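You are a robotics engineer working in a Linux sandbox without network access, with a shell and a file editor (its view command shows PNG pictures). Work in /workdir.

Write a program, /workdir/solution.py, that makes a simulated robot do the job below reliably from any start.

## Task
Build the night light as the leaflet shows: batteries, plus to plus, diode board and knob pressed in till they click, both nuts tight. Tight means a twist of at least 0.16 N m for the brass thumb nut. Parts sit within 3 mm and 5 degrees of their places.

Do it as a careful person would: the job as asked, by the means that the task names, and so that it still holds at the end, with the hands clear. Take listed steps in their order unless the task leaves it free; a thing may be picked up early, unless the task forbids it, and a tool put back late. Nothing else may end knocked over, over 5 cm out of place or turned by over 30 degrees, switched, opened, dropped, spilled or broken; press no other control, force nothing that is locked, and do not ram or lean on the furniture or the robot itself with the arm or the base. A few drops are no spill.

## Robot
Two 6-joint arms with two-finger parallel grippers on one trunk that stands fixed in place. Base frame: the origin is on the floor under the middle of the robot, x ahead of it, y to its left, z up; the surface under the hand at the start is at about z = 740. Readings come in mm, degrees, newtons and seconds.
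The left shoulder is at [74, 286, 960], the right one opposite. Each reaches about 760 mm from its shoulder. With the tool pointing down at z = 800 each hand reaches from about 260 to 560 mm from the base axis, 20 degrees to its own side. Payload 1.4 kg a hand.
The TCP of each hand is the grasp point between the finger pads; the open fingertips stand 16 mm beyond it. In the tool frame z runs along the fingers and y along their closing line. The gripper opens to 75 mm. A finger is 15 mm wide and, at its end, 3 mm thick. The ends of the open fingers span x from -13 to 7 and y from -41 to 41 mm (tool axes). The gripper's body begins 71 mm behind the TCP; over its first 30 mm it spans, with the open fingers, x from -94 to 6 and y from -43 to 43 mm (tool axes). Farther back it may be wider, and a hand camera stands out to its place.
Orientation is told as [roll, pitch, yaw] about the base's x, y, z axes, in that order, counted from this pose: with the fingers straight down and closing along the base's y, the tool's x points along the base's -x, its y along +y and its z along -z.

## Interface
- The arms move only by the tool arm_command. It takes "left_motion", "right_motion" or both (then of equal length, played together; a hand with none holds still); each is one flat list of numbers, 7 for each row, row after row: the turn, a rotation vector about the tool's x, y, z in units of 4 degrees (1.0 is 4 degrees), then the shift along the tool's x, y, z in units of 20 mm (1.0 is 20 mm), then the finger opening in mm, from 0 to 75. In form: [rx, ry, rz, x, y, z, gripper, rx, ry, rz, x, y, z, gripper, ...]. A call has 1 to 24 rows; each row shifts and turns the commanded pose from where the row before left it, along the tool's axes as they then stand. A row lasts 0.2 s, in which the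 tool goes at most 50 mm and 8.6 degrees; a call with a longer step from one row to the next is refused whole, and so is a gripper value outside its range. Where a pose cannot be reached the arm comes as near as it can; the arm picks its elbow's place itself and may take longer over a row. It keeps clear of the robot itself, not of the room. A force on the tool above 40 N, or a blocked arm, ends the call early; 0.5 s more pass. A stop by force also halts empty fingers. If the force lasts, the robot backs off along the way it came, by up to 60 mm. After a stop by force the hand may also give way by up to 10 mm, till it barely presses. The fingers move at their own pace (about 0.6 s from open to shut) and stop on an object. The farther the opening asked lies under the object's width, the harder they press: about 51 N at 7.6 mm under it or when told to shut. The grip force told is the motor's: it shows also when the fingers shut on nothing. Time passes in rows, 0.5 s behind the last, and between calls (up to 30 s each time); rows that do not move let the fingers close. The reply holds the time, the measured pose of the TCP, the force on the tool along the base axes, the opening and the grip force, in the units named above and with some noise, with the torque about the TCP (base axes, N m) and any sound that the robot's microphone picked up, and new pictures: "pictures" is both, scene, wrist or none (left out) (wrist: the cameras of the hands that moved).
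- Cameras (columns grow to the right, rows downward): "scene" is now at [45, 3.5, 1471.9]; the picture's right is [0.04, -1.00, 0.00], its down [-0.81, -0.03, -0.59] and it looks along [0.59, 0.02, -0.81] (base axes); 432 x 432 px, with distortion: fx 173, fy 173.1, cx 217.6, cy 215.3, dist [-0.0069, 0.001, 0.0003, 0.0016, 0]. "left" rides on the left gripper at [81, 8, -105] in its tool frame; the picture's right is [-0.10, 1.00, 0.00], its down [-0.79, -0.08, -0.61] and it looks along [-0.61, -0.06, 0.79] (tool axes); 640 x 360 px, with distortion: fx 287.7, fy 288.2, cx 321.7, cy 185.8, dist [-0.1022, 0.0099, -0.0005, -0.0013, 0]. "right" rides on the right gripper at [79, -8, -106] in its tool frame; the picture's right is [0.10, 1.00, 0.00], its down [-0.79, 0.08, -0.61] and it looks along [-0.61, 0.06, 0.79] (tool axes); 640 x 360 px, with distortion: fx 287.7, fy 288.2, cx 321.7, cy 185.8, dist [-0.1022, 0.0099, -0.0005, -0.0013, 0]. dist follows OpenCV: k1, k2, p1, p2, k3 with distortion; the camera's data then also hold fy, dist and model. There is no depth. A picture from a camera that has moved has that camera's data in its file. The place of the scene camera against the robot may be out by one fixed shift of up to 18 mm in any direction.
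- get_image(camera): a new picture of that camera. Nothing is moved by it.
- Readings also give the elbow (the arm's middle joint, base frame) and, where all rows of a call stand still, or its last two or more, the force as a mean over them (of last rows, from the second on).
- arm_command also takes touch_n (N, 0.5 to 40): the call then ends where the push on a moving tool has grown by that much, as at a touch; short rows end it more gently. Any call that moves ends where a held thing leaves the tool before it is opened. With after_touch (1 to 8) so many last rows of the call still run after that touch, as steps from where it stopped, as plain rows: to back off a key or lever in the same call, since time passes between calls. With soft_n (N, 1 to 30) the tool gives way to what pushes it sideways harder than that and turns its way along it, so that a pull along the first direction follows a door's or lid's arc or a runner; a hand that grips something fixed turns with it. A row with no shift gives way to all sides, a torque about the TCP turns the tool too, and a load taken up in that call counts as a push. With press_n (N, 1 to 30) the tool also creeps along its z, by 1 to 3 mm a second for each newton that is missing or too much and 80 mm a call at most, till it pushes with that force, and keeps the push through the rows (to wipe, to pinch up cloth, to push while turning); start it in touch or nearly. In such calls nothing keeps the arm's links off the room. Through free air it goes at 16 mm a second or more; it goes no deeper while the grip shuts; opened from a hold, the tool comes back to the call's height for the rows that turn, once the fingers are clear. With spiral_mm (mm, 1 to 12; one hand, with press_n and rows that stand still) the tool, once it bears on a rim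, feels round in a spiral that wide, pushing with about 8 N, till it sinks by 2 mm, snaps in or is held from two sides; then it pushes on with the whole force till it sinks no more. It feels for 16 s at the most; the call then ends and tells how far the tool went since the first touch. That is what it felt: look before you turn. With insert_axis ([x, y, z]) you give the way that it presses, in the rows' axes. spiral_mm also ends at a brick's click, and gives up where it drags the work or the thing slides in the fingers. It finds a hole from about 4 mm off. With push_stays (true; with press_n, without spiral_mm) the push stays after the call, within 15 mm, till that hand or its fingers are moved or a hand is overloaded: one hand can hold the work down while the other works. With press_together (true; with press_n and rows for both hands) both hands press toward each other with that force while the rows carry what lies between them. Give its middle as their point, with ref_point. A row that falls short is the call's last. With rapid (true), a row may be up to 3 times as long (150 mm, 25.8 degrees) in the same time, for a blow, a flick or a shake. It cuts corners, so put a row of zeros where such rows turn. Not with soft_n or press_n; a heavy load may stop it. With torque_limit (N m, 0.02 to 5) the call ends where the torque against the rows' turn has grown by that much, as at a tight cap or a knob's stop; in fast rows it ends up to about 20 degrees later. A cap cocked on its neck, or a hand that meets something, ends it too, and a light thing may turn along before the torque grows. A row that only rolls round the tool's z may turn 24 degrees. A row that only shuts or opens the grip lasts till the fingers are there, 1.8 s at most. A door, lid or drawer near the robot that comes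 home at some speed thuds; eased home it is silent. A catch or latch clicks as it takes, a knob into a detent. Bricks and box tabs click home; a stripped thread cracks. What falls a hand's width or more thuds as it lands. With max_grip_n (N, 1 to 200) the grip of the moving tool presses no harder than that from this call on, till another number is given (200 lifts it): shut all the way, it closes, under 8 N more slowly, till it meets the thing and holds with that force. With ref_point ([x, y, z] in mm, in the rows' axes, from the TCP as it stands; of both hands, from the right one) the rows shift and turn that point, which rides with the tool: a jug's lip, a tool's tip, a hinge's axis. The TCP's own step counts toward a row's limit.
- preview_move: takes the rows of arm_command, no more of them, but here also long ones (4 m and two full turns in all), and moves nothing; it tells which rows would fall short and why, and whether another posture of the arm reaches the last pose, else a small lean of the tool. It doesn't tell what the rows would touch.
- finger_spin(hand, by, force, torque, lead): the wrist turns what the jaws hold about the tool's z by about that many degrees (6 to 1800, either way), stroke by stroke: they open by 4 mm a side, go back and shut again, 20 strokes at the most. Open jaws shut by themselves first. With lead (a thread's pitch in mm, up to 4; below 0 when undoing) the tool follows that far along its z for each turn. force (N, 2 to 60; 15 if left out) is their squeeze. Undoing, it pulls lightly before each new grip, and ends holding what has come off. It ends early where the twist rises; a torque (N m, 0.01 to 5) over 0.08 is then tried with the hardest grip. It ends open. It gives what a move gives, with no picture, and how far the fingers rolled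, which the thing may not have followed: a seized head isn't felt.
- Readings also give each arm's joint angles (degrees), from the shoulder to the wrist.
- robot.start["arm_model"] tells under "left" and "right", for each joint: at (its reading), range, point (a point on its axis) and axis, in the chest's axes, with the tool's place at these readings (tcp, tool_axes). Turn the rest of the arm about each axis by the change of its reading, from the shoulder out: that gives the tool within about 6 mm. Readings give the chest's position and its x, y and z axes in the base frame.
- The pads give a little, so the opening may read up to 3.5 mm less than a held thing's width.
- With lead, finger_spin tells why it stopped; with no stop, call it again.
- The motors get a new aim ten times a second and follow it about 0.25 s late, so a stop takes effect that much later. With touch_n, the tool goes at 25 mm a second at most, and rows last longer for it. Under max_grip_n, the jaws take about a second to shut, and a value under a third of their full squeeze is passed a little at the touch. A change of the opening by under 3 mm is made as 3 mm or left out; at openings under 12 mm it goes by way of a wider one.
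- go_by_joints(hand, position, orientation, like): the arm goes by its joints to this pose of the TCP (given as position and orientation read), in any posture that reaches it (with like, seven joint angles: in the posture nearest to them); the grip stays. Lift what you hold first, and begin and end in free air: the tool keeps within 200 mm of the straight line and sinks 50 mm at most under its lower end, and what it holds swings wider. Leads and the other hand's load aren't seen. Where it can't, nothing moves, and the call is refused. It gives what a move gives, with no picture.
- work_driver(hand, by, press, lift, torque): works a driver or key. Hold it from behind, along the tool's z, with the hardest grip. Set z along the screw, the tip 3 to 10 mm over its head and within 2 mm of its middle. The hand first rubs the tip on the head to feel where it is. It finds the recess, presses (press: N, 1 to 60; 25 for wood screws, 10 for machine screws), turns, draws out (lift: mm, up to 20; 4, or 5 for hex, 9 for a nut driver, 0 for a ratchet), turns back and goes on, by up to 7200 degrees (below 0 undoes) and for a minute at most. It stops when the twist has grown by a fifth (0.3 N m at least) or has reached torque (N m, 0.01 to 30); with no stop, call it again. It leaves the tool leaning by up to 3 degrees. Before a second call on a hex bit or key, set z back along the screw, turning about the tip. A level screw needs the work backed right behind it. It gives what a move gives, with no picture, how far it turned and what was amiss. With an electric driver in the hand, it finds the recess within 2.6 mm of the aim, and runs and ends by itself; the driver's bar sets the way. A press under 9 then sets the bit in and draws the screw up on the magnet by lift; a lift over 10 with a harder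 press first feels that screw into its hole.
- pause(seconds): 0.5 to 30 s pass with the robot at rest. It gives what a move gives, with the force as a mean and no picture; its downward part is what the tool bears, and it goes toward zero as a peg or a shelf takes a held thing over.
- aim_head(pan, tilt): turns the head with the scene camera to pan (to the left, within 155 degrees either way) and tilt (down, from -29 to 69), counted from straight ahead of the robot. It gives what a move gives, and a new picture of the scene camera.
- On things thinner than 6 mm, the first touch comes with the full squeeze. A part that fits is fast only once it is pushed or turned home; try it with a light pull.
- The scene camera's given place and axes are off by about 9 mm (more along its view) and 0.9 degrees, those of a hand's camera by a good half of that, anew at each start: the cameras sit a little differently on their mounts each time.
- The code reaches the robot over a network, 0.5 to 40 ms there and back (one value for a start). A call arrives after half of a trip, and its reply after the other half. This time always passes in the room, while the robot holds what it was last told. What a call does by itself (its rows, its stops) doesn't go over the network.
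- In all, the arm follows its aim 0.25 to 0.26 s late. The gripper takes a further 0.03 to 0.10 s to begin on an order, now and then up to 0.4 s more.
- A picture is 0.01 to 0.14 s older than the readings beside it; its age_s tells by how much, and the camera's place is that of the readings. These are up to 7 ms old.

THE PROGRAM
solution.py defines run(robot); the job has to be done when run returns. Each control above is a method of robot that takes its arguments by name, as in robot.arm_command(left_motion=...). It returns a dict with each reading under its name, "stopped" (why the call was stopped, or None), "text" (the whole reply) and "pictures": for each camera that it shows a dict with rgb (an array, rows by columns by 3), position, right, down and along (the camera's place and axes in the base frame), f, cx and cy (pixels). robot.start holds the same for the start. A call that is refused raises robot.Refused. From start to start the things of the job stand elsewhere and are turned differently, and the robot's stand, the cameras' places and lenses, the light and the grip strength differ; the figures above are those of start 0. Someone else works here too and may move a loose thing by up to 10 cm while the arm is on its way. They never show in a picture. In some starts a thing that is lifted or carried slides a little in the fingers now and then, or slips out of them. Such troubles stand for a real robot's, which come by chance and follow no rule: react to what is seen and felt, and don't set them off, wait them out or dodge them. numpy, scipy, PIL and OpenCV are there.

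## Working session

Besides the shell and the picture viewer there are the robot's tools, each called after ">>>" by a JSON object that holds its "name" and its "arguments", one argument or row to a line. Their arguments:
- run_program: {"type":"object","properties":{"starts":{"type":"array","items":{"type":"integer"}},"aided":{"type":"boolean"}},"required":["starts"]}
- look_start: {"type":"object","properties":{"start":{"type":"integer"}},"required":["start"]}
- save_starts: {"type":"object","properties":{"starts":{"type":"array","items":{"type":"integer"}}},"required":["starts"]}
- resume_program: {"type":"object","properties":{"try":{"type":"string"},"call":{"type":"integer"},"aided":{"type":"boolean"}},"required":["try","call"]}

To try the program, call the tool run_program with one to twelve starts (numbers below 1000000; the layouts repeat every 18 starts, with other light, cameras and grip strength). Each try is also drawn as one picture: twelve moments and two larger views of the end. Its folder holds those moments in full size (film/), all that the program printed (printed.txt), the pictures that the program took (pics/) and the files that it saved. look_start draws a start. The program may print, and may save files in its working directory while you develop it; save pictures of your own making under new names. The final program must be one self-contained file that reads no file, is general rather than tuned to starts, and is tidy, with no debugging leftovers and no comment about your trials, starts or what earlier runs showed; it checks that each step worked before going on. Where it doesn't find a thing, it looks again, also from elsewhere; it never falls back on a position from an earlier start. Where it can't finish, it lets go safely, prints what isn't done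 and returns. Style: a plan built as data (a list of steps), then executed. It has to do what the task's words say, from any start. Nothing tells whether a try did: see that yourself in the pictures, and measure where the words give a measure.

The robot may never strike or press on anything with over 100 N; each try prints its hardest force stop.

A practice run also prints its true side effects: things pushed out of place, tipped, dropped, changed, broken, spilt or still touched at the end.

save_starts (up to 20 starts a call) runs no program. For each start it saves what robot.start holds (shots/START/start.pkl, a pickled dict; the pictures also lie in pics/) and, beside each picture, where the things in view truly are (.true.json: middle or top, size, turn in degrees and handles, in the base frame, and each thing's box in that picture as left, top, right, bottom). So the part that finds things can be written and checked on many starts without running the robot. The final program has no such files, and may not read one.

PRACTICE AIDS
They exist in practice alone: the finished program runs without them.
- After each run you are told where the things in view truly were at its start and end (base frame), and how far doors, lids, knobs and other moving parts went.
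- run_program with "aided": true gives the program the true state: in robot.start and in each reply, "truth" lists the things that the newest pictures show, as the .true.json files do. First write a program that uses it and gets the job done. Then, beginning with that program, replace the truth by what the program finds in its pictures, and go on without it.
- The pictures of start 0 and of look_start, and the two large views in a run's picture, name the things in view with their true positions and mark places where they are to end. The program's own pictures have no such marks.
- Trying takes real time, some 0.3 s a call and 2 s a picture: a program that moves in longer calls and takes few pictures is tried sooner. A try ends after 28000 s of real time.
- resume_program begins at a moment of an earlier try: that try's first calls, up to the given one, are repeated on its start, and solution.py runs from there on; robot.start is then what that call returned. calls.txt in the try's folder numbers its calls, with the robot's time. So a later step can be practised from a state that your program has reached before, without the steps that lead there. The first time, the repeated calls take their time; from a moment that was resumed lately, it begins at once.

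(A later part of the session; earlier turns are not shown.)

```bash
cd /workdir && cat src/m4_belief.py
```

```text
# ------------------------------------------------------------------ belief

class Belief:
    """Error-state Kalman filter. Its members own a slice of the state each."""

    SIZE = 200

    def __init__(self):
        self.P = np.zeros((self.SIZE, self.SIZE))
        self.members, self.used = [], 0

    def enrol(self, member, count):
        self.members.append(member)
        self.used += count
        return slice(self.used - count, self.used)

    def reset(self, slot, covariance):
        self.P[slot, :] = self.P[:, slot] = 0
        self.P[slot, slot] = covariance

    @contextlib.contextmanager
    def supposing(self):
        """Whatever is learnt within this context is forgotten after it."""
        saved = [(owner, {name: value.copy() if isinstance(value, np.ndarray) else value for name, value in vars(owner).items()})
                 for owner in (self, *self.members)]
        yield
        for owner, state in saved:
            vars(owner).update(state)

    def absorb(self, linearise, information, gradient):
        """Takes in a quadratic cost on a deviation; linearise() gives the deviation and its Jacobian."""
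        total = np.zeros(self.SIZE)
        for _ in range(3):
            deviation, A = linearise()
            gain = self.P @ A.T @ np.linalg.inv(np.eye(len(A)) + information @ A @ self.P @ A.T)
            step = -gain @ (gradient + information @ (deviation - A @ total)) - total
            total += step
            for member in self.members:
                member.correct(step[member.slot])
        self.P -= gain @ information @ A @ self.P
        self.P = (self.P + self.P.T) / 2


class Thing:
    """A thing whose pose is known relative to its holder: an arm, another thing or the room."""

    def __init__(self, belief, kind):
        self.belief, self.kind, self.name = belief, kind, kind.name
        self.holder, self.local, self.known = None, np.eye(4), False
        self.slot = belief.enrol(self, 6)

    @property
    def pose(self):
        return self.local if self.holder is None else self.holder.pose @ self.local

    @property
    def position(self):
        return self.pose[:3, 3]

    def correct(self, step):
        self.local = self.local @ from_twist(step)

    def twists(self):
        """How the state's errors move the thing in the room."""
        out = np.zeros((6, Belief.SIZE)) if self.holder is None else self.holder.twists()
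        out[:, self.slot] += adjoint(self.pose)
        return out

    def noise(self, sigma, frame):
        A = adjoint(inverse(self.pose) @ (pose(self.position) if frame is None else frame)) * sigma
        if self.kind.spins is not None:
            A[3 + self.kind.spins] = 0
        return A @ A.T

    def put(self, T, sigma, holder=None, frame=None):
        """Sets the pose, with errors sigma in the given frame (the room's axes by default)."""
        self.holder, self.known = holder, True
        self.local = T if holder is None else inverse(holder.pose) @ T
        self.belief.reset(self.slot, self.noise(sigma, frame))

    def forget(self):
        """Leaves the pose as a mere hint of where to look."""
        self.local, self.holder, self.known = self.pose, None, False

    def loosen(self, sigma, frame=None):
        self.belief.P[self.slot, self.slot] += self.noise(sigma, frame)


def camera_pose(picture):
    left, _, right = np.linalg.svd(np.array([picture[k] for k in ("right", "down", "along")]).T)
    T = pose(picture["position"])
    T[:3, :3] = left @ right
    return T


class ArmModel:
    """Where an arm's tool and camera truly are, given the motors' readings."""

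    OFFSET, SAG, MOUNT, LENS, SLACK, STANCE = (slice(a, b) for a, b in itertools.pairwise((0, 6, 10, 16, 19, 25, 31)))
    SIGMA = np.array([0.5, 0.25, 0.2, 2.7, 1.8, 2.7, 0.03, 0.06, 0.25, 0.3, 3, 3, 6, 0.5, 0.4, 0.4, 0.4, 1.5, 1.5])
    SLACK_SIGMA = np.array([0.13, 0.08, 0.1, 0.13, 0.13, 0.13])
    BACKLASH = np.array([0.17, 0.07, 0.05, 0.11, 0.12, 0.11])

    def __init__(self, belief, side, reply, picture):
        self.belief, self.side, self.sign = belief, side, 1 if side == "left" else -1
        self.slot, self.errors = belief.enrol(self, 31), np.zeros(31)
        self.errors[self.SAG] = 0.05, 0.1, 0.8, 0.5
        # However far the joints are off, the tool's place reads about right in the middle of the arm's range.
        self.middle = at(400, 300 * self.sign, 850)
        home = joints_for(self.sign, self.middle @ DOWN)
        tool, points, axes = chain(self.sign, home)
        self.errors[self.STANCE] = *(tool - chain(self.sign, home + self.bias(home))[0])[:3, 3], 0, -0.55, 0
        spread = np.eye(31)
        spread[self.STANCE][:3, self.OFFSET] = -RAD * np.cross(axes, tool[:3, 3] - points).T
        spread *= np.r_[self.SIGMA, self.SLACK_SIGMA, 1.5, 1.5, 1.5, 0.2, 0.3, 0]
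        belief.reset(self.slot, spread @ spread.T)
        self.mount = inverse(read_pose(reply, side)) @ camera_pose(picture)
        self.motors = read_motors(reply, side, self.sign)
        self.lag, self.opening = np.zeros(6), reply[side + "_opening"]

    def correct(self, step):
        self.errors += step

    def bias(self, motors):
        """True joint angles less the motors' angles, apart from the backlash."""
        out = self.errors[self.OFFSET] + self.errors[self.SLACK]
        out[1:5] += self.errors[self.SAG] * weight_torques(self.sign, motors)
        return out

    @property
    def stance(self):
        """How the whole arm is displaced."""
        return self.middle @ from_twist(self.errors[self.STANCE]) @ inverse(self.middle)

    def chain(self, joints):
        """The tool's pose and the joints' points and axes, for true joint angles."""
        (tool, points, axes), T = chain(self.sign, joints), self.stance
        return T @ tool, moved(T, points), axes @ T[:3, :3].T

    def joints_for(self, T):
        """True joint angles for tool poses."""
        return joints_for(self.sign, inverse(self.stance) @ T)

    @property
    def joints(self):
        return self.motors + self.bias(self.motors) - self.BACKLASH * self.lag

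    @property
    def pose(self):
        return self.chain(self.joints)[0]

    @property
    def eye(self):
        """The camera's pose in the tool's frame."""
        return self.mount @ from_twist(self.errors[self.MOUNT])

    @property
    def camera(self):
        return self.pose @ self.eye

    @property
    def lens(self):
        return self.errors[self.LENS]

    def twists(self):
        _, points, axes = self.chain(self.joints)
        screws = np.c_[RAD * np.cross(points, axes), axes].T
        out = np.zeros((6, Belief.SIZE))
        own = out[:, self.slot]
        own[:, self.OFFSET] = own[:, self.SLACK] = screws
        own[:, self.SAG] = screws[:, 1:5] * weight_torques(self.sign, self.motors)
        own[:, self.STANCE] = adjoint(self.middle)
        return out

    def camera_twists(self):
        """How the state's errors move the camera and change its lens."""
        out = np.r_[self.twists(), np.zeros((3, Belief.SIZE))]
        own = out[:, self.slot]
        own[:6, self.MOUNT] = adjoint(self.camera)
        own[6:, self.LENS] = np.eye(3)
        return out

    def strain(self, degrees):
        """Allows for the arm having been bent by a load."""
        index = np.arange(Belief.SIZE)[self.slot][self.SLACK]
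        self.belief.P[index, index] += degrees ** 2

    def take_reading(self, reply, command=None):
        """Follows the motors; the play in a joint is partly drawn anew when it moves."""
        motors = read_motors(reply, self.side, self.sign)
        travel = abs(motors - self.motors)
        self.lag = np.clip(self.lag + np.where(travel > 0.08, motors - self.motors, 0) / 0.2, -1, 1)
        if command is not None:
            self.lag = np.where(travel > 1, np.clip((command - motors) * 2, -1, 1), self.lag)
        keep = np.exp(-travel.max() / 25) * np.where(travel > 0.08, 0.9, 0.99)
        index = np.arange(Belief.SIZE)[self.slot][self.SLACK]
        self.errors[self.SLACK] *= keep
        P = self.belief.P
        P[index, :] *= keep[:, None]
        P[:, index] *= keep
        P[index, index] += (1 - keep ** 2) * self.SLACK_SIGMA ** 2
        self.motors, self.opening = motors, reply[self.side + "_opening"]


# ------------------------------------------------------------------ vision

def sample(image, pixels, how=cv2.INTER_LINEAR):
    pixels = np.asarray(pixels, np.float32)
    flat = pixels.reshape(-1, pixels.shape[-2], 2)
    return cv2.remap(image, flat, None, how).reshape(pixels.shape[:-1] + image.shape[2:])


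def hidden(points, eye, T, solids, margin=-0.4):
    """Which points lie behind boxes, given in the frame T, as seen from the eye."""
    back = inverse(T)
    start = moved(back, points)[:, None]
    ray = moved(back, eye) - start
    ray = np.where(abs(ray) < 1e-9, 1e-9, ray)
    a, b = (solids[:, 0] - margin - start) / ray, (solids[:, 1] + margin - start) / ray
    enter, leave = np.minimum(a, b).max(2), np.maximum(a, b).min(2)
    return ((enter < leave) & (leave > 0.02) & (enter < 1)).any(1)


class Fingers:
    """An arm's fingers, as a thing of exactly known pose."""

    name = "fingers"

    def __init__(self, arm):
        edges = finger_edges(arm.opening)
        self.kind = Kind("fingers", [lambda eye: edges], [box((0, 0), (0, 0), (0, 0))])
        self.pose_of, self.twists = (lambda: arm.pose), arm.twists

    @property
    def pose(self):
        return self.pose_of()


class View:
    """One picture. It is valid until its camera moves."""

    def __init__(self, source, picture, things):
        self.source, self.picture, self.things = source, picture, things
        self.rgb = picture["rgb"]
        self.smooth = cv2.GaussianBlur(self.rgb.astype(np.float32), (0, 0), 0.8)
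        self.slopes = [cv2.Sobel(self.smooth, cv2.CV_32F, dx, 1 - dx, scale=1 / 8) for dx in (1, 0)]
        self.draw_mask()

    def draw_mask(self):
        """Marks the pixels that show the room rather than the gripper."""
        self.free = np.ones(self.rgb.shape[:2], np.uint8)
        if isinstance(self.source, ArmModel):
            body = np.array([(x, y, -56) for x in (-98, 7) for y in (-50, 0, 50)] + [(7, -50, -70), (7, 50, -70)])
            for corners in [body] + [c for way in (1, -1) for c in finger_corners(self.source.opening, way)]:
                pixels = self.project(moved(inverse(self.source.eye), corners))
                cv2.fillConvexPoly(self.free, cv2.convexHull(pixels.round().astype(np.int32)), 0)
            self.free[-60:] = 0
            self.free = cv2.erode(self.free, np.ones((9, 9)))

    def project(self, points, lens_change=0):
        """Pixels of points in the camera's frame."""
        zoom, right, down = self.source.lens + lens_change
        p = self.picture
        k1, k2, p1, p2, k3 = p["dist"]
        depth = np.maximum(points[..., 2], 0.45 * np.hypot(points[..., 0], points[..., 1]) + 1)
        x, y = points[..., 0] / depth, points[..., 1] / depth
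        r = x * x + y * y
        bend = 1 + r * (k1 + r * (k2 + r * k3))
        return np.stack([p["f"] * (1 + zoom / 100) * (x * bend + 2 * p1 * x * y + p2 * (r + 2 * x * x)) + p["cx"] + right,
                         p["fy"] * (1 + zoom / 100) * (y * bend + 2 * p2 * x * y + p1 * (r + 2 * y * y)) + p["cy"] + down], -1)

    def pixels(self, points):
        return self.project(moved(inverse(self.source.camera), points))

    def shows(self, pixels, margin=4):
        return ((pixels > margin) & (pixels < np.array(self.free.shape[::-1]) - 1 - margin)).all(-1)

    def open_to(self, points, but=None):
        """Which points of the room are in plain sight."""
        pixels = self.pixels(points)
        good = self.shows(pixels)
        good[good] = self.free[tuple(pixels[good].round().astype(int).T[::-1])] > 0
        eye = self.source.camera[:3, 3]
        for other in self.things:
            if other.known and other is not but and good.any():
                margin = 1.3 if other.holder is self.source else -0.4
                good[good] = ~hidden(points[good], eye, other.pose, other.kind.solids, margin)
        return good

    def visible_edges(self, thing, relative):
        eye = inverse(relative)[:3, 3]
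        edges = thing.kind.edges(eye)
        if not isinstance(thing, Fingers):
            edges = edges[self.open_to(moved(self.source.camera @ relative, edges[:, :3]), but=thing)]
            if thing.kind.spins is None:
                edges = edges[~hidden(edges[:, :3], eye, np.eye(4), thing.kind.solids)]
        return edges

    def prominence(self, thing):
        """How much of a thing shows, and from how near."""
        relative = inverse(self.source.camera) @ thing.pose
        return len(self.visible_edges(thing, relative)) / np.linalg.norm(relative[:3, 3])

    def outline(self, edges, relative, lens_change):
        """Pixels of edge samples and their outward normals in the picture."""
        here, ahead, outside = (self.project(moved(relative, edges[:, :3] + 0.05 * step), lens_change)
                                for step in (0, edges[:, 3:6], edges[:, 6:9]))
        normals = unit((ahead - here)[:, ::-1] * (1, -1))
        return here, normals * np.where((normals * (outside - here)).sum(1) < 0, -1, 1)[:, None]

    def contrast(self, pixels, normals, colours, how=cv2.INTER_LINEAR):
        """How steeply the colours fall off along the normals."""
        return -sum((sample(slope, pixels, how) * colours).sum(-1) * normals[..., k] for k, slope in enumerate(self.slopes))

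    def slide(self, pixels, normals, colours, reach, swing):
        """Shifts and turns an outline in the picture to where it meets the most contrast."""
        pick = slice(None, None, 1 + len(pixels) // 120)
        centre = pixels.mean(0)
        radius = np.linalg.norm(pixels - centre, axis=1).max()
        steps = np.arange(-int(reach / 2), int(reach / 2) + 1) * 2.0
        shifts = np.stack(np.meshgrid(steps, steps), -1).reshape(-1, 1, 2)
        best, count = (-np.inf, pixels), min(6, int(swing * RAD * radius / 3))
        for angle in np.arange(-count, count + 1) * swing / max(count, 1):
            placed = (pixels - centre) @ rz(angle)[:2, :2].T + centre
            score = np.clip(self.contrast(placed[pick] + shifts, normals[pick], colours[pick]), -3, 7).mean(1)
            score -= 0.3 * ((shifts ** 2).sum((1, 2)) / reach ** 2 + (angle / swing) ** 2)
            if score.max() > best[0]:
                best = score.max(), placed + shifts[score.argmax()]
        return best[1]

    def snap(self, pixels, normals, colours, reach):
        """The nearest strong edge along each normal, and its strength."""
        offsets = np.arange(-reach - 0.5, reach + 0.6, 0.5)
        slope = self.contrast(pixels[:, None] + normals[:, None] * offsets[:, None],
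                              normals[:, None], colours[:, None], cv2.INTER_CUBIC)
        before, mid, after = slope[:, :-2], slope[:, 1:-1], slope[:, 2:]
        peaks = np.where((mid >= before) & (mid > after), mid, 0) * np.exp(-0.5 * (offsets[1:-1] / reach) ** 2)
        k = np.arange(len(pixels)), peaks.argmax(1)
        offset = offsets[1:-1][k[1]] + 0.25 * (before[k] - after[k]) / np.minimum(before[k] - 2 * mid[k] + after[k], -1e-6)
        return pixels + normals * np.clip(offset, -reach - 1, reach + 1)[:, None], peaks[k]

    def relation(self, thing):
        """The thing's pose in the camera, and how the state's errors change it and the lens."""
        A = self.source.camera_twists()
        A[:6] = adjoint(inverse(thing.pose)) @ (thing.twists() - A[:6])
        return inverse(self.source.camera) @ thing.pose, A

    def fit(self, thing):
        """Fits a thing's edges near where it is believed to be; None if too little of it shows."""
        start, A = self.relation(thing)
        prior = 2 * A @ self.source.belief.P @ A.T
        edges = self.visible_edges(thing, start)
        if len(edges) < 14:
            return None

        def distances(change, points, targets, normals):
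            def across(c):
                return ((self.project(moved(start @ from_twist(c), points), c[6:]) - targets) * normals).sum(1)
            errors = across(change)
            return errors, np.array([(across(change + 1e-3 * e) - errors) / 1e-3 for e in np.eye(9)]).T

        change = np.zeros(9)
        pixels, normals = self.outline(edges, start, 0)
        J = distances(change, edges[:, :3], pixels, normals)[1]
        spread = 2.2 * np.sqrt(((J @ prior) * J).sum(1).max())
        reaches = [r for r in (7, 4.5) if r < spread] + [3, 2]
        if spread > 6:
            reaches.insert(0, None)
        for reach in reaches:
            relative = start @ from_twist(change)
            edges = self.visible_edges(thing, relative)
            if len(edges) < 14:
                return None
            pixels, normals = self.outline(edges, relative, change[6:])
            if reach is None:
                swing = min(12.0, 2 * np.sqrt(np.diag(prior)[3:6].max())) + 0.1
                targets, trust = self.slide(pixels, normals, edges[:, 9:], min(spread, 50), swing), np.ones(len(edges))
            else:
                targets, strength = self.snap(pixels, normals, edges[:, 9:], reach)
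                trust = np.where(strength > 1.5, np.minimum(strength / 6, 1), 0)
            scale, bloat = 0.15 * (reach or 40) + 0.1, 0.0
            for _ in range(3):
                errors, J = distances(change, edges[:, :3], targets, normals)
                weights = trust / (1 + ((errors - bloat) / scale) ** 2) / (0.3 ** 2 * max(1, len(edges) / 40))
                # Blur moves all edges in or out by a common amount, which is left open.
                common = weights / (weights.sum() + 0.35 ** -2)
                weighted = J * weights[:, None] - np.outer(weights, common @ J)
                information, gradient = J.T @ weighted, errors @ weighted
                step = -prior @ np.linalg.solve(np.eye(9) + information @ prior, gradient - information @ change) - change
                change, gradient, errors = change + step, gradient + information @ step, errors + J @ step
                bloat = common @ errors
        matched = (trust > 0) & (abs(errors - bloat) < 0.8)
        # The model's size and squareness are only so good, which matters for small things.
        blur = 0.4 / np.linalg.norm(edges[:, :3] - edges[:, :3].mean(0), axis=1).max()
        depth = np.r_[inverse(relative)[:3, 3] * blur, np.zeros(6)]
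        flaws = np.outer(depth, depth) + np.diag(np.r_[[0.08] * 3, [0.3 * blur / RAD] * 3, 0, 0, 0] ** 2)
        soften = np.linalg.inv(np.eye(9) + information @ flaws)
        return Fit(start @ from_twist(change), self.source.lens + change[6:], soften @ information, soften @ gradient,
                   matched.mean(), matched.sum(), np.sqrt(max(-change @ gradient, 0)))

    def track(self, thing, slip=None, frame=None, least=0.55, only_slips=False):
        """Corrects the belief by this picture. True if the thing is there, False if not, None if out of sight.

        Where that explains the picture better, the thing is taken to have slipped, by about slip in the frame.
        """
        belief, best = self.source.belief, None
        before, seen = belief.P.copy(), None
        for scale in (0,) if slip is None else (0, 0.25, 1):
            if scale:
                thing.loosen(np.multiply(slip, scale), frame)
            found = self.fit(thing)
            if found:
                seen = False
                if found.surprise < 5 and found.share >= least and (not best or found.count > 1.04 * best[0].count + 3):
                    best = found, scale, belief.P.copy()
            belief.P[:] = before
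            if best and best[0].share > 0.94:
                break
        note(f"    [{CALLS[0]}] {thing.name} {bool(best) or seen}", best and f"{best[0].share:.2f}/{best[0].count}/{best[0].surprise:.1f} slip {best[1]}", "" if best or not found else f"{found.share:.2f}/{found.count}/{found.surprise:.1f}")  # dbg
        if best and (best[1] or not only_slips):
            belief.P[:] = best[2]
            self.accept(thing, best[0])
        return True if best else seen

    def accept(self, thing, found):
        def linearise():
            relative, A = self.relation(thing)
            return np.r_[to_twist(inverse(found.relative) @ relative), self.source.lens - found.lens], A
        self.source.belief.absorb(linearise, found.information, found.gradient)


class Fit:
    """The outcome of fitting an edge model: the pose in the camera and the cost around it."""

    def __init__(self, relative, lens, information, gradient, share, count, surprise):
        self.relative, self.lens, self.information, self.gradient = relative, lens, information, gradient
        self.share, self.count, self.surprise = share, count, surprise
```

```bash
cd /workdir && cat src/m5_arm.py src/m6_planner.py
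```

```text
# -------------------------------------------------------------------- arms

class Arm(ArmModel):
    """Drives one arm in joint space, making up for its calibration errors and its friction."""

    def __init__(self, robot, belief, side):
        super().__init__(belief, side, robot.start, robot.start["pictures"][side])
        self.robot, self.reply = robot, robot.start
        self.command, self.grip, self.load = self.motors.copy(), 75.0, None
        self.droop = np.array([0.0, -0.3, 0.25, -0.2, 0.0, 0.0])
        self.friction = np.array([0.35, 1.3, 0.9, 1.1, 1.15, 0.95])
        self.kick = np.array([self.friction * 1.5] * 2)
        self.heard, self.parked, self.grasp, self.way_out = "", False, None, UP

    def anchor(self):
        """Sets the robot's commanded pose anew, since it creeps off the sum of the rows. For free air only."""
        with contextlib.suppress(self.robot.Refused):
            self.reply = self.robot.go_by_joints(hand=self.side, like=list(self.reply[self.side + "_joint angles"]),
                                                 **pose_reading(chain(self.sign, self.command)[0]))
            self.take_reading(self.reply)

    def motors_for(self, joints):
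        return joints - self.bias(joints - self.errors[self.OFFSET])

    def room(self, T, sink=10.0, elbow=0.0):
        """Degrees left to a joint limit, the stand or a least elbow angle, at tool poses of any leading shape."""
        motors = self.joints_for(T) - self.bias(self.motors)
        return np.fmin(joint_room(motors), np.fmin(stand_gap(self.sign, motors, sink) / 2, motors[..., 2] - elbow))

    def play(self, commands, grip=None, picture=False, **options):
        """Sends joint commands as rows; one row each, unless the step is too long for one."""
        self.grip = self.grip if grip is None else float(np.clip(grip, 0, 75))
        rows, last, longest = [], self.command, 3 if options.get("rapid") else 1
        for command in np.clip(commands, JOINT_LOW - (5, 8, 12, 1.7, 5, 1.7), JOINT_HIGH + (5, 4, 5, 1.7, 5, 1.7)):
            for count in itertools.count(1):
                poses = chain(self.sign, np.linspace(last, command, count + 1))[0]
                steps = np.array([to_twist(inverse(a) @ b) for a, b in zip(poses, poses[1:])])
                if (np.linalg.norm(steps.reshape(-1, 2, 3), axis=2) < np.array([48, 8.4]) * longest).all():
                    break
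            rows += [[*(step[3:] / 4), *(step[:3] / 20), self.grip] for step in steps]
            last = command
        for first in range(0, len(rows), 24):
            motion = [float(v) for row in rows[first:first + 24] for v in row]
            shot = "wrist" if picture and first + 24 >= len(rows) else "none"
            self.reply = self.robot.arm_command(**{self.side + "_motion": motion}, pictures=shot, **options)
            self.heard += self.reply["text"]
            if self.reply["stopped"] or "out of reach" in self.reply["text"]:
                self.take_reading(self.reply)
                self.command = self.motors.copy()
                raise Trouble(f"the {self.side} arm has stopped short: {self.reply['stopped'] or 'out of reach'}")
        self.command = last
        self.take_reading(self.reply, self.command - self.droop)

    def follow(self, path, extra=0, learn=True, **options):
        """Follows true joint angles, leading each joint by its friction. Extra is added to the commands."""
        targets = np.array([self.motors_for(q) for q in path])
        commands, last, way = [], self.motors - self.BACKLASH * self.lag, np.zeros(6)
        run = np.zeros(6)
        for target in targets:
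            step = target - last
            moving = abs(step) > 0.06
            run = np.where(moving, np.where(step * way > 0, run, 0) + abs(step), run)
            way, last = np.where(moving, np.sign(step), way), np.where(moving, target, last)
            held = np.where(way == 0, self.motors, target + self.BACKLASH * way)
            commands.append(held + self.droop + self.friction * way)
        if self.load and self.load.kind in STAGES:
            extra = np.array([self.bearing(q, self.chain(q)[0][:3, 3], (0, 0, BASE_WEIGHT)) for q in path])
        commands = np.array(commands) + extra
        self.play([*commands, commands[-1]], **options)
        if learn:
            miss = np.where(run > 0.4, np.clip(held - self.motors, -0.8, 0.8), 0)
            self.droop += 0.5 * miss
            self.friction += 0.15 * miss * way

    def straight(self, goal, step=10.0, start=None):
        """True joint angles along a straight line of the tool."""
        start = self.pose if start is None else start
        twist = to_twist(inverse(start) @ goal)
        count = int(max(np.linalg.norm(twist[:3]), np.linalg.norm(twist[3:]) * 4) / step) + 1
        path = self.joints_for(np.array([start @ from_twist(twist * (k + 1) / count) for k in range(count)]))
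        if joint_room(path - self.bias(self.motors)).min() < -1.5:
            raise Trouble(f"the {self.side} arm does not reach that far")
        return path

    def glide(self, goal, step=10.0, **options):
        self.follow(self.straight(goal, step), **options)

    def back_out(self):
        """Draws the hand out of whatever it is in."""
        goals = [shifted(self.pose, self.way_out * distance) for distance in (50, 30, 15)]
        goals, self.way_out = [goal for goal in goals if self.room(goal) > 0], UP
        if self.pose[2, 3] < TABLE_Z + 170:
            self.follow(self.straight(goals[0], 7) if goals else [self.joints - (0, 3, 0, 0, 0, 0)], learn=False)

    def resting(self):
        """The command under which the joints stay where they are without any strain."""
        return self.motors + self.droop

    def nudge(self, change, **options):
        """Moves joints by fractions of a degree with one short pulse, and learns how hard that has to be."""
        way = np.sign(change) * (abs(change) > 0.035)
        size, index = np.minimum(abs(change), 0.6), ((way > 0).astype(int), np.arange(6))
        rest, before = self.resting(), self.motors
        self.play([rest + way * (self.kick[index] + 1.8 * size), rest], rapid=True, **options)
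        self.kick[index] += abs(way) * 1.3 * np.clip(size - way * (self.motors - before), -0.3, 0.25)
        self.kick = np.clip(self.kick, 0.7 * self.friction, 2.6 * self.friction)

    def correction(self, points, targets, joints):
        """The change of some joints that takes points of the tool to targets, and the miss that would be left."""
        _, origins, axes = self.chain(self.joints)
        J = RAD * np.cross(axes, points[:, None] - origins).transpose(0, 2, 1) * np.isin(np.arange(6), joints)
        rise = float(1 in joints)
        A = np.r_[J[:, :2].reshape(-1, 6), rise * J[:, 2].mean(0)[None]]
        wanted = np.r_[(targets - points)[:, :2].ravel(), rise * (targets - points)[:, 2].mean()]
        change = np.linalg.solve(A.T @ A + np.diag([1e-3, 1e-3, 1e-3, 0.02, 0.02, 0.05]), A.T @ wanted)
        return change, np.linalg.norm(J[:, :2, 3:] @ change[3:], axis=1).max()

    def set_grip(self, opening, **options):
        self.play([self.command] * 2, grip=opening, **options)

    def shut(self, force):
        """Shuts the fingers with at most so much force, and waits for them."""
        self.play([self.resting()] * 2, grip=0, max_grip_n=force)
        for _ in range(4):
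            before = self.opening
            self.set_grip(0)
            if abs(before - self.opening) < 0.5 and self.reply[self.side + "_grip_force"] > min(force / 2, 20):
                break

    def holds(self):
        """Whether the shut fingers stand as far apart as the last grasp should leave them."""
        return abs(self.opening - self.grasp.width + 1) < min(3 + abs(self.grasp.lean) / 5, self.opening + 1)

    def bearing(self, joints, point, force):
        """What to add to the joint commands for the tool to press with a force at a point."""
        _, origins, axes = self.chain(joints)
        return (axes * np.cross(point - origins, force)).sum(1) / 1000 / STIFFNESS


# ---------------------------------------------------------------- planning

TIP = np.array([1.5, 0.0, 16.3])
RELAY_COST = 7.0
STEADY_ELBOW = 33.0
# How far each finger may stand off a part on the way in, and what a narrow gap costs.
GAPS = np.array([(8, 0), (5, 1), (3.2, 3)])


def wall_kind(front, corners):
    """The space in which the leaflet may stand: behind a front line, except round the corners of things."""
    steps = [(corners[abs(corners[:, 1] - y) < 130, 0].max(initial=front), (y - 50, y + 50)) for y in range(-700, 701, 100)]
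    return Kind("leaflet", [], [box((x + back, 1100), ys, (0, top)) for x, ys in steps for back, top in ((25, 60), (60, 400))])


def hand_spheres(opening):
    """Centres and radii of spheres that cover the hand, in the tool's frame."""
    spheres = []
    for z, back, thick in ((14.8, -3, 3), (9, -8, 4.2), (1, -15, 5.5), (-10, -25, 7.5), (-22, -36, 11), (-36, -50, 17)):
        radius = thick / 2
        for x in np.linspace(7 - radius, back + radius * 0.4, int((7 - back) / (thick + 1)) + 2):
            spheres += [(x, way * (opening / 2 + radius), z, radius) for way in (1, -1)]
    wide = max(50, opening / 2 + 28) - 17
    spheres += [(x, y, -66, 19) for x in (-82, -58, -34, -10) for y in np.linspace(-wide, wide, 5)]
    spheres += [(x, y, z, 8) for x in (-90, -1) for y in np.linspace(-42, 42, 7) for z in (-58, -76)]
    spheres += [(-44, 0, z, 32) for z in (-100, -130)] + [(-44, 0, -180, 52), (80, 0, -107, 28), (30, 0, -118, 14)]
    return np.array(spheres)


def load_spheres(solids, in_tool, pitch=12):
    """Spheres that cover the boxes of a held part, in the tool's frame."""
    spheres = []
    for low, high in solids:
        radius = min(high - low) / 2
        ticks = [np.linspace(a + radius, b - radius, int((b - a - 2 * radius) / pitch + 0.99) + 1) for a, b in zip(low, high)]
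        spheres += [(*moved(in_tool, p), radius) for p in itertools.product(*ticks)]
    return np.array(spheres)


def clearance(tools, spheres, things, table=True):
    """For each tool pose, the least gap between the spheres and the things or the table."""
    tools = np.reshape(tools, (-1, 4, 4))
    centres = spheres[:, :3] @ tools[:, :3, :3].transpose(0, 2, 1) + tools[:, None, :3, 3]
    gaps = centres[..., 2] - TABLE_Z if table else np.full(centres.shape[:2], 99.0)
    for thing in things:
        if thing.known:
            local = moved(inverse(thing.pose), centres)
            solids = thing.kind.solids
            near = np.maximum(thing.kind.low - local, local - thing.kind.high).max(-1) < spheres[:, 3] + 30
            outside = np.maximum(solids[:, 0] - local[near][:, None], local[near][:, None] - solids[:, 1])
            gap = np.linalg.norm(np.maximum(outside, 0), axis=-1) + np.minimum(outside.max(-1), 0)
            gaps[near] = np.minimum(gaps[near], gap.min(-1, initial=99))
    return np.minimum((gaps - spheres[:, 3]).min(1), 30)


def between(start, goal, step=1.0):
    """Joint angles from one posture to another, about 30 mm or 7 degrees times step apart."""
    count = int((abs(goal - start) / (3.5, 4, 5, 6, 7, 7.5)).max() / step) + 1
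    return np.linspace(start, goal, count + 1)[1:]


def raised(sign, joints, height):
    """A posture with the tool so much higher, drawn back and tipped outward as far as need be."""
    tool = chain(sign, joints)[0]
    outward = unit((tool[:3, 3] - shoulder(sign)) * (1, 1, 0))
    for effort in range(12):
        T = shifted(tool, (0, 0, height) - outward * 8 * effort)
        T[:3, :3] = pose(turn=np.cross(outward, (0, 0, 2.5 * effort)))[:3, :3] @ T[:3, :3]
        q = joints_for(sign, T)
        if joint_room(q) > 4:
            return q
    return joints


def lifts(sign, joints):
    """Postures over a posture, each with about its height: raised, or swung up about the shoulder."""
    swung = [(9 * angle, joints - (0, angle, 0, 0, 0, 0)) for angle in (7, 13, 20)]
    return ([(0, joints)] + [(height, raised(sign, joints, height)) for height in (30, 70, 120, 180)]
            + [(height, q) for height, q in swung if q[1] > JOINT_LOW[1]])


def route(arm, goal, things):
    """A path of true joint angles to the goal that keeps the hand and its load clear."""
    spheres = hand_spheres(max(arm.opening, arm.grip))
    if arm.load:
        spheres = np.r_[spheres, load_spheres(arm.load.kind.solids, arm.load.local)]
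        things = [thing for thing in things if arm.load not in (thing, thing.holder)]
    start = arm.joints
    ends = arm.chain(np.array([start, goal]))[0]
    end_gaps = clearance(ends, spheres, things)

    def spare(a, b):
        """By how much a leg exceeds the gap wanted, which grows with the distance from both ends."""
        path = between(a, b, 0.5)
        tools = arm.chain(path)[0]
        wanted = np.minimum(end_gaps - 2 + 0.2 * np.linalg.norm(tools[:, None, :3, 3] - ends[:, :3, 3], axis=2), 25).min(1)
        gaps, stand = clearance(tools, spheres, things), stand_gap(arm.sign, path - arm.bias(arm.motors), 8)
        return min((gaps - wanted).min(), 7 * (gaps - np.minimum(wanted, 0)).min(), 5 * stand.min())
    ups, downs = ([(height, q, spare(end, q)) for height, q in lifts(arm.sign, end)] for end in (start, goal))
    best, corners = -15, None
    for (_, a, leaving), (_, b, arriving) in sorted(itertools.product(ups, downs), key=lambda pair: pair[0][0] + pair[1][0]):
        if best < min(leaving, arriving, 0) and (least := min(leaving, arriving, spare(a, b))) > best:
            best, corners = least, [start, a, b, goal]
    if not corners:
        raise Trouble(f"there is no free way for the {arm.side} arm")
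    legs = [(a, b) for a, b in itertools.pairwise(corners) if abs(a - b).max() > 0.01] or [(start, goal)]
    return np.concatenate([between(a, b, 0.8 if arm.load else 1.0) for a, b in legs])


class Grasp:
    """A pose of the tool in a part's frame, with the part's width between the pads.

    The part is drawn out upward, or along the fingers if slanted. Only exact grasps serve to seat it.
    """

    def __init__(self, tip, yaw, tilt, width, cost=0.0, lean=0.0, exact=True, slanted=False):
        lifted = np.add(tip, (0, 0, 5.4 * abs(np.sin(tilt * RAD))))
        self.square = at(*lifted, yaw) @ DOWN @ ry(tilt) @ pose(-TIP)
        self.tool = at(*lifted, yaw) @ rx(lean) @ DOWN @ ry(tilt) @ pose(-TIP)
        self.away = -self.tool[:3, 2] if slanted else UP
        self.width, self.exact, self.lean = width, exact, lean
        self.cost = cost + abs(tilt) / 12 + (tilt / 30) ** 2 + abs(lean) / 2

    def bearing(self, point):
        """The angle from the fingers' direction at which the hand's camera sees a point of the part."""
        x, _, z = moved(inverse(self.tool), point) - (80, 0, -105)
        return np.arctan2(-x, z) / RAD


@functools.cache
def grasps_for(kind, fine=False):
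    """The ways in which a kind of part may be taken; for round parts in tight corners there are finer steps."""
    sides, tilts = (0, 180), (0, -10, 10, -20, 20, -30, 30, -40, 40)
    if kind in STAGES:
        return [Grasp((x, 0, SLATE_TOP + 1), yaw, tilt, 58, abs(x) / 10) for x in (0, -15, 15) for yaw in sides for tilt in tilts]
    if kind in LAYERS:
        grasps = [Grasp((x, 0, 2), yaw, tilt, 58, abs(x) / 40)
                  for x in (0, -40, 40, -55, 55, -70, 70, -85, 85, -100, 100) for yaw in sides for tilt in tilts]
        for grasp in grasps:
            bearing = min((grasp.bearing((x, 0, LAYER)) for x in (-POST_X, POST_X)), key=lambda angle: abs(angle - 28))
            grasp.exact = 9 < bearing < 51 and abs(grasp.tool[0, 3]) < 95
            grasp.cost += 2.5 * (bearing > 35)
        grasps += [Grasp((x, 0, 2), yaw, tilt, 58, 2 + abs(x) / 20, lean, exact=False)
                   for x in (0, -50, 50) for yaw in sides for tilt in tilts[:5] for lean in (-9, 9)]
        if kind is not TOP:
            grasps += [Grasp((x, y, 2), yaw, tilt, 25, 4 + abs(y) / 10, exact=False, slanted=True)
                       for x in (-104.5, 104.5) for y in (0, -12, 12) for yaw in (-90, 90) for tilt in tilts + (-50, 50)]
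        return grasps
    if kind is DIODE:
        return [Grasp((x, 0, 2.5), yaw, tilt, 42, abs(x) / 10, exact=abs(x) < 20)
                for x in (0, -12, 12, -35, 35) for yaw in sides for tilt in tilts]
    if kind is BATTERY:
        return ([Grasp((x, 0, -3.5), yaw, tilt, 14, abs(x) / 20, exact=abs(x) < 18)
                 for x in (0, -13, 13, -20, 20) for yaw in sides for tilt in tilts]
                + [Grasp((0, 0, -4), yaw, tilt, 50, 1, exact=False) for yaw in (-90, 90) for tilt in tilts])
    if kind in (NUT, KNOB):
        height, width, steepest = (4, 23.5, 0) if kind is NUT else (2.5, 20, 20)
        ways = (range(0, 360, 6), range(-42, 43, 3), (0, -9, 9, -18, 18)) if fine else (range(0, 360, 15), tilts, (0,))
        return [Grasp((0, 0, height + abs(lean) / 4), yaw, tilt, width, 0, lean, abs(tilt) <= steepest and not lean, abs(tilt) > 15)
                for yaw, tilt, lean in itertools.product(*ways)]
    top = kind.solids[:, 1, 2].max()
    return [Grasp((0, 0, top - (17 if abs(lean) < 5 else 12)), yaw, tilt, 4, lean=lean)
            for yaw in sides for tilt in tilts[:7] for lean in (0, -3, 3, -6, 6, -9, 9, -12, 12, -16, 16)]


def approach(grasps, distance, placing=False):
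    """For each grasp, the tool's pose in the part's frame at a distance along its way in."""
    tools = np.array([grasp.square if placing else grasp.tool for grasp in grasps])
    return shifted(tools, distance * np.array([grasp.away for grasp in grasps]))


def reach_costs(arm, poses, grasps, placing, lift=28):
    """For each pose of a part and each grasp, the cost of being near the arm's limits; infinite beyond them."""
    low, high = (np.reshape(poses, (-1, 1, 4, 4)) @ approach(grasps, distance, placing) for distance in (0, lift))
    room = np.minimum(arm.room(low, 50, STEADY_ELBOW) if placing else arm.room(low), arm.room(high))
    return np.where(room > 3, 0.3 * np.maximum(14 - room, 0), np.inf)


def nut_tool(place, yaws, height=0.0):
    """Tool poses that hold a nut at a height over its place, for places and yaws of any leading shape."""
    return place @ hinge((0, 0, height + 4.5), 2, np.asarray(yaws, float)) @ DOWN @ pose(-TIP)


def sweeps(arm, places, things=()):
    """For each place of a nut, the yaw from which the arm can turn it on, and by how many degrees."""
    yaws = np.arange(0, 360, 10)
    tools = nut_tool(places[:, None], yaws)
    free = arm.room(tools, 25, STEADY_ELBOW - 3) > 8
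    if things:
        free &= clearance(tools, hand_spheres(44), things).reshape(free.shape) > 3
    run, runs = np.zeros(len(places)), []
    for column in np.tile(free, 2).T:
        run = (run + 1) * column
        runs.append(run)
    return np.argmax(runs, 0) * 10.0, np.clip(np.max(runs, 0) - 1, 0, 22) * 10


def crowding(part_pose, grasps, placing, gap, things):
    """For each grasp, the cost of the open hand being near things on its way in; infinite if it hits them."""
    tools = part_pose @ np.stack([approach(grasps, distance, placing) for distance in (2.5, 14, 28)], 1)
    openings, spare = np.minimum([grasp.width + 2 * gap for grasp in grasps], 75), np.zeros(len(grasps))
    for opening in set(openings):
        spare[openings == opening] = clearance(tools[openings == opening], hand_spheres(opening), things).reshape(-1, 3).min(1)
    return np.where(spare < -3, np.inf, np.maximum(3 - spare, 0) + 6 * np.maximum(0.5 - spare, 0))


class Move:
    """One carry: who takes a part how, how wide the fingers open for it, and where it goes."""

    def __init__(self, arm, grasp, gap, goal, cost, final=True):
        self.arm, self.grasp, self.gap, self.goal, self.cost, self.final = arm, grasp, gap, goal, cost, final

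    def likeness(self, grasp):
        """A cost for taking the part in much the same way again."""
        return 4.0 * np.exp(-(to_twist(inverse(self.grasp.tool) @ grasp.tool) ** 2).sum() / 25 ** 2)


class Planner:
    """Finds the carry that takes a part to one of its goals, or to a spot from which it can get there."""

    def __init__(self, arms, part, things, failures=()):
        self.arms, self.part = arms, part
        self.others = [thing for thing in things if thing is not part]
        self.around, self.failures = things if part.kind in STAGES else self.others, failures
        self.rate(grasps_for(part.kind))
        if part.kind.spins == 2 and self.taking.min() > 6:
            self.rate(grasps_for(part.kind, fine=True))
            self.rate(grasps_for(part.kind) + [self.grasps[g] for g in self.taking.min(0).argsort()[:40]])

    def rate(self, grasps):
        """Works out the costs by arm and grasp of taking the part, and how wide the fingers open for each grasp."""
        part, self.grasps = self.part, grasps
        self.own, self.gaps = np.array([grasp.cost for grasp in grasps]), np.zeros(len(grasps))
        self.taking = np.array([reach_costs(arm, part.pose, grasps, False)[0] for arm in self.arms]) + self.own
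        usable = np.flatnonzero(np.isfinite(self.taking).any(0))
        for chunk in np.array_split(usable, len(usable) // 500 + 1) if len(usable) else []:
            costs = [crowding(part.pose, [grasps[g] for g in chunk], False, gap, self.around) + extra for gap, extra in GAPS]
            self.taking[:, chunk] += np.min(costs, 0)
            self.gaps[chunk] = GAPS[np.argmin(costs, 0), 0]
        for failure in self.failures:
            self.taking[self.arms.index(failure.arm), usable] += [failure.likeness(grasps[g]) for g in usable]

    def reach(self, poses, lift=28, exact=False):
        """Costs by arm, pose and grasp of holding the part there."""
        usable = np.flatnonzero([grasp.exact or not exact for grasp in self.grasps])
        costs = np.full((len(self.arms), len(poses), len(self.grasps)), np.inf)
        for arm, table in zip(self.arms, costs):
            table[:, usable] = reach_costs(arm, poses, [self.grasps[g] for g in usable], True, lift)
        return costs

    def estimate(self, goals, lift=28):
        """For each goal, roughly the cost of getting the part there, be it in one carry or in two."""
        costs = self.reach(goals, lift, True) + self.turning(goals)
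        relay = np.inf if self.part.kind in PANES else RELAY_COST + min(self.taking.min(), 30)
        return (costs + np.minimum(self.taking, self.own + relay)[:, None]).min((0, 2))

    def turning(self, goals):
        """Costs by arm and goal of the strokes that a nut needs there."""
        if self.part.kind is not NUT:
            return 0
        spans = np.array([sweeps(arm, goals)[1] for arm in self.arms])[..., None]
        return np.where(spans >= 90, 1200 / np.maximum(spans, 1) - 5, np.inf)

    def placing(self, goals, lift):
        """Costs by arm, goal and grasp, with the clearance at the goals."""
        costs = self.reach(goals, lift, True) + self.turning(goals)
        for n, goal in enumerate(goals):
            usable = np.flatnonzero(np.isfinite(costs[:, n]).any(0))
            if len(usable):
                costs[:, n, usable] += crowding(goal, [self.grasps[g] for g in usable], True, 2, self.others)
        return costs

    def move(self, costs, goals, final):
        a, n, g = np.unravel_index(costs.argmin(), costs.shape)
        return Move(self.arms[a], self.grasps[g], self.gaps[g], goals[n], costs[a, n, g], final)

    def plan(self, goals, lift, spots):
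        """Spots is called for the poses in which the part could be laid down on the way."""
        placing = self.placing(goals, lift)
        best = self.move(self.taking[:, None] + placing, goals, True)
        if best.cost > RELAY_COST and self.part.kind not in PANES:
            spots = spots()
            reach = self.reach(spots)
            first = self.taking[:, None] + reach
            second = (reach + self.own + placing.min(1)[:, None]).min((0, 2))
            detour = np.linalg.norm(spots[:, :3, 3] - (self.part.position + goals[0][:3, 3]) / 2, axis=1) / 200
            totals = first.min((0, 2)) + second + detour + RELAY_COST
            for n in totals.argsort()[:200]:
                if not totals[n] < best.cost:
                    break
                move = self.move(first[:, n:n + 1], spots[n:n + 1], False)
                if crowding(spots[n], [move.grasp], True, 5, self.others)[0] < 1:
                    best, best.cost = move, totals[n]
        if not np.isfinite(best.cost):
            raise Trouble(f"no arm can take the {self.part.name} to its place")
        return best
```

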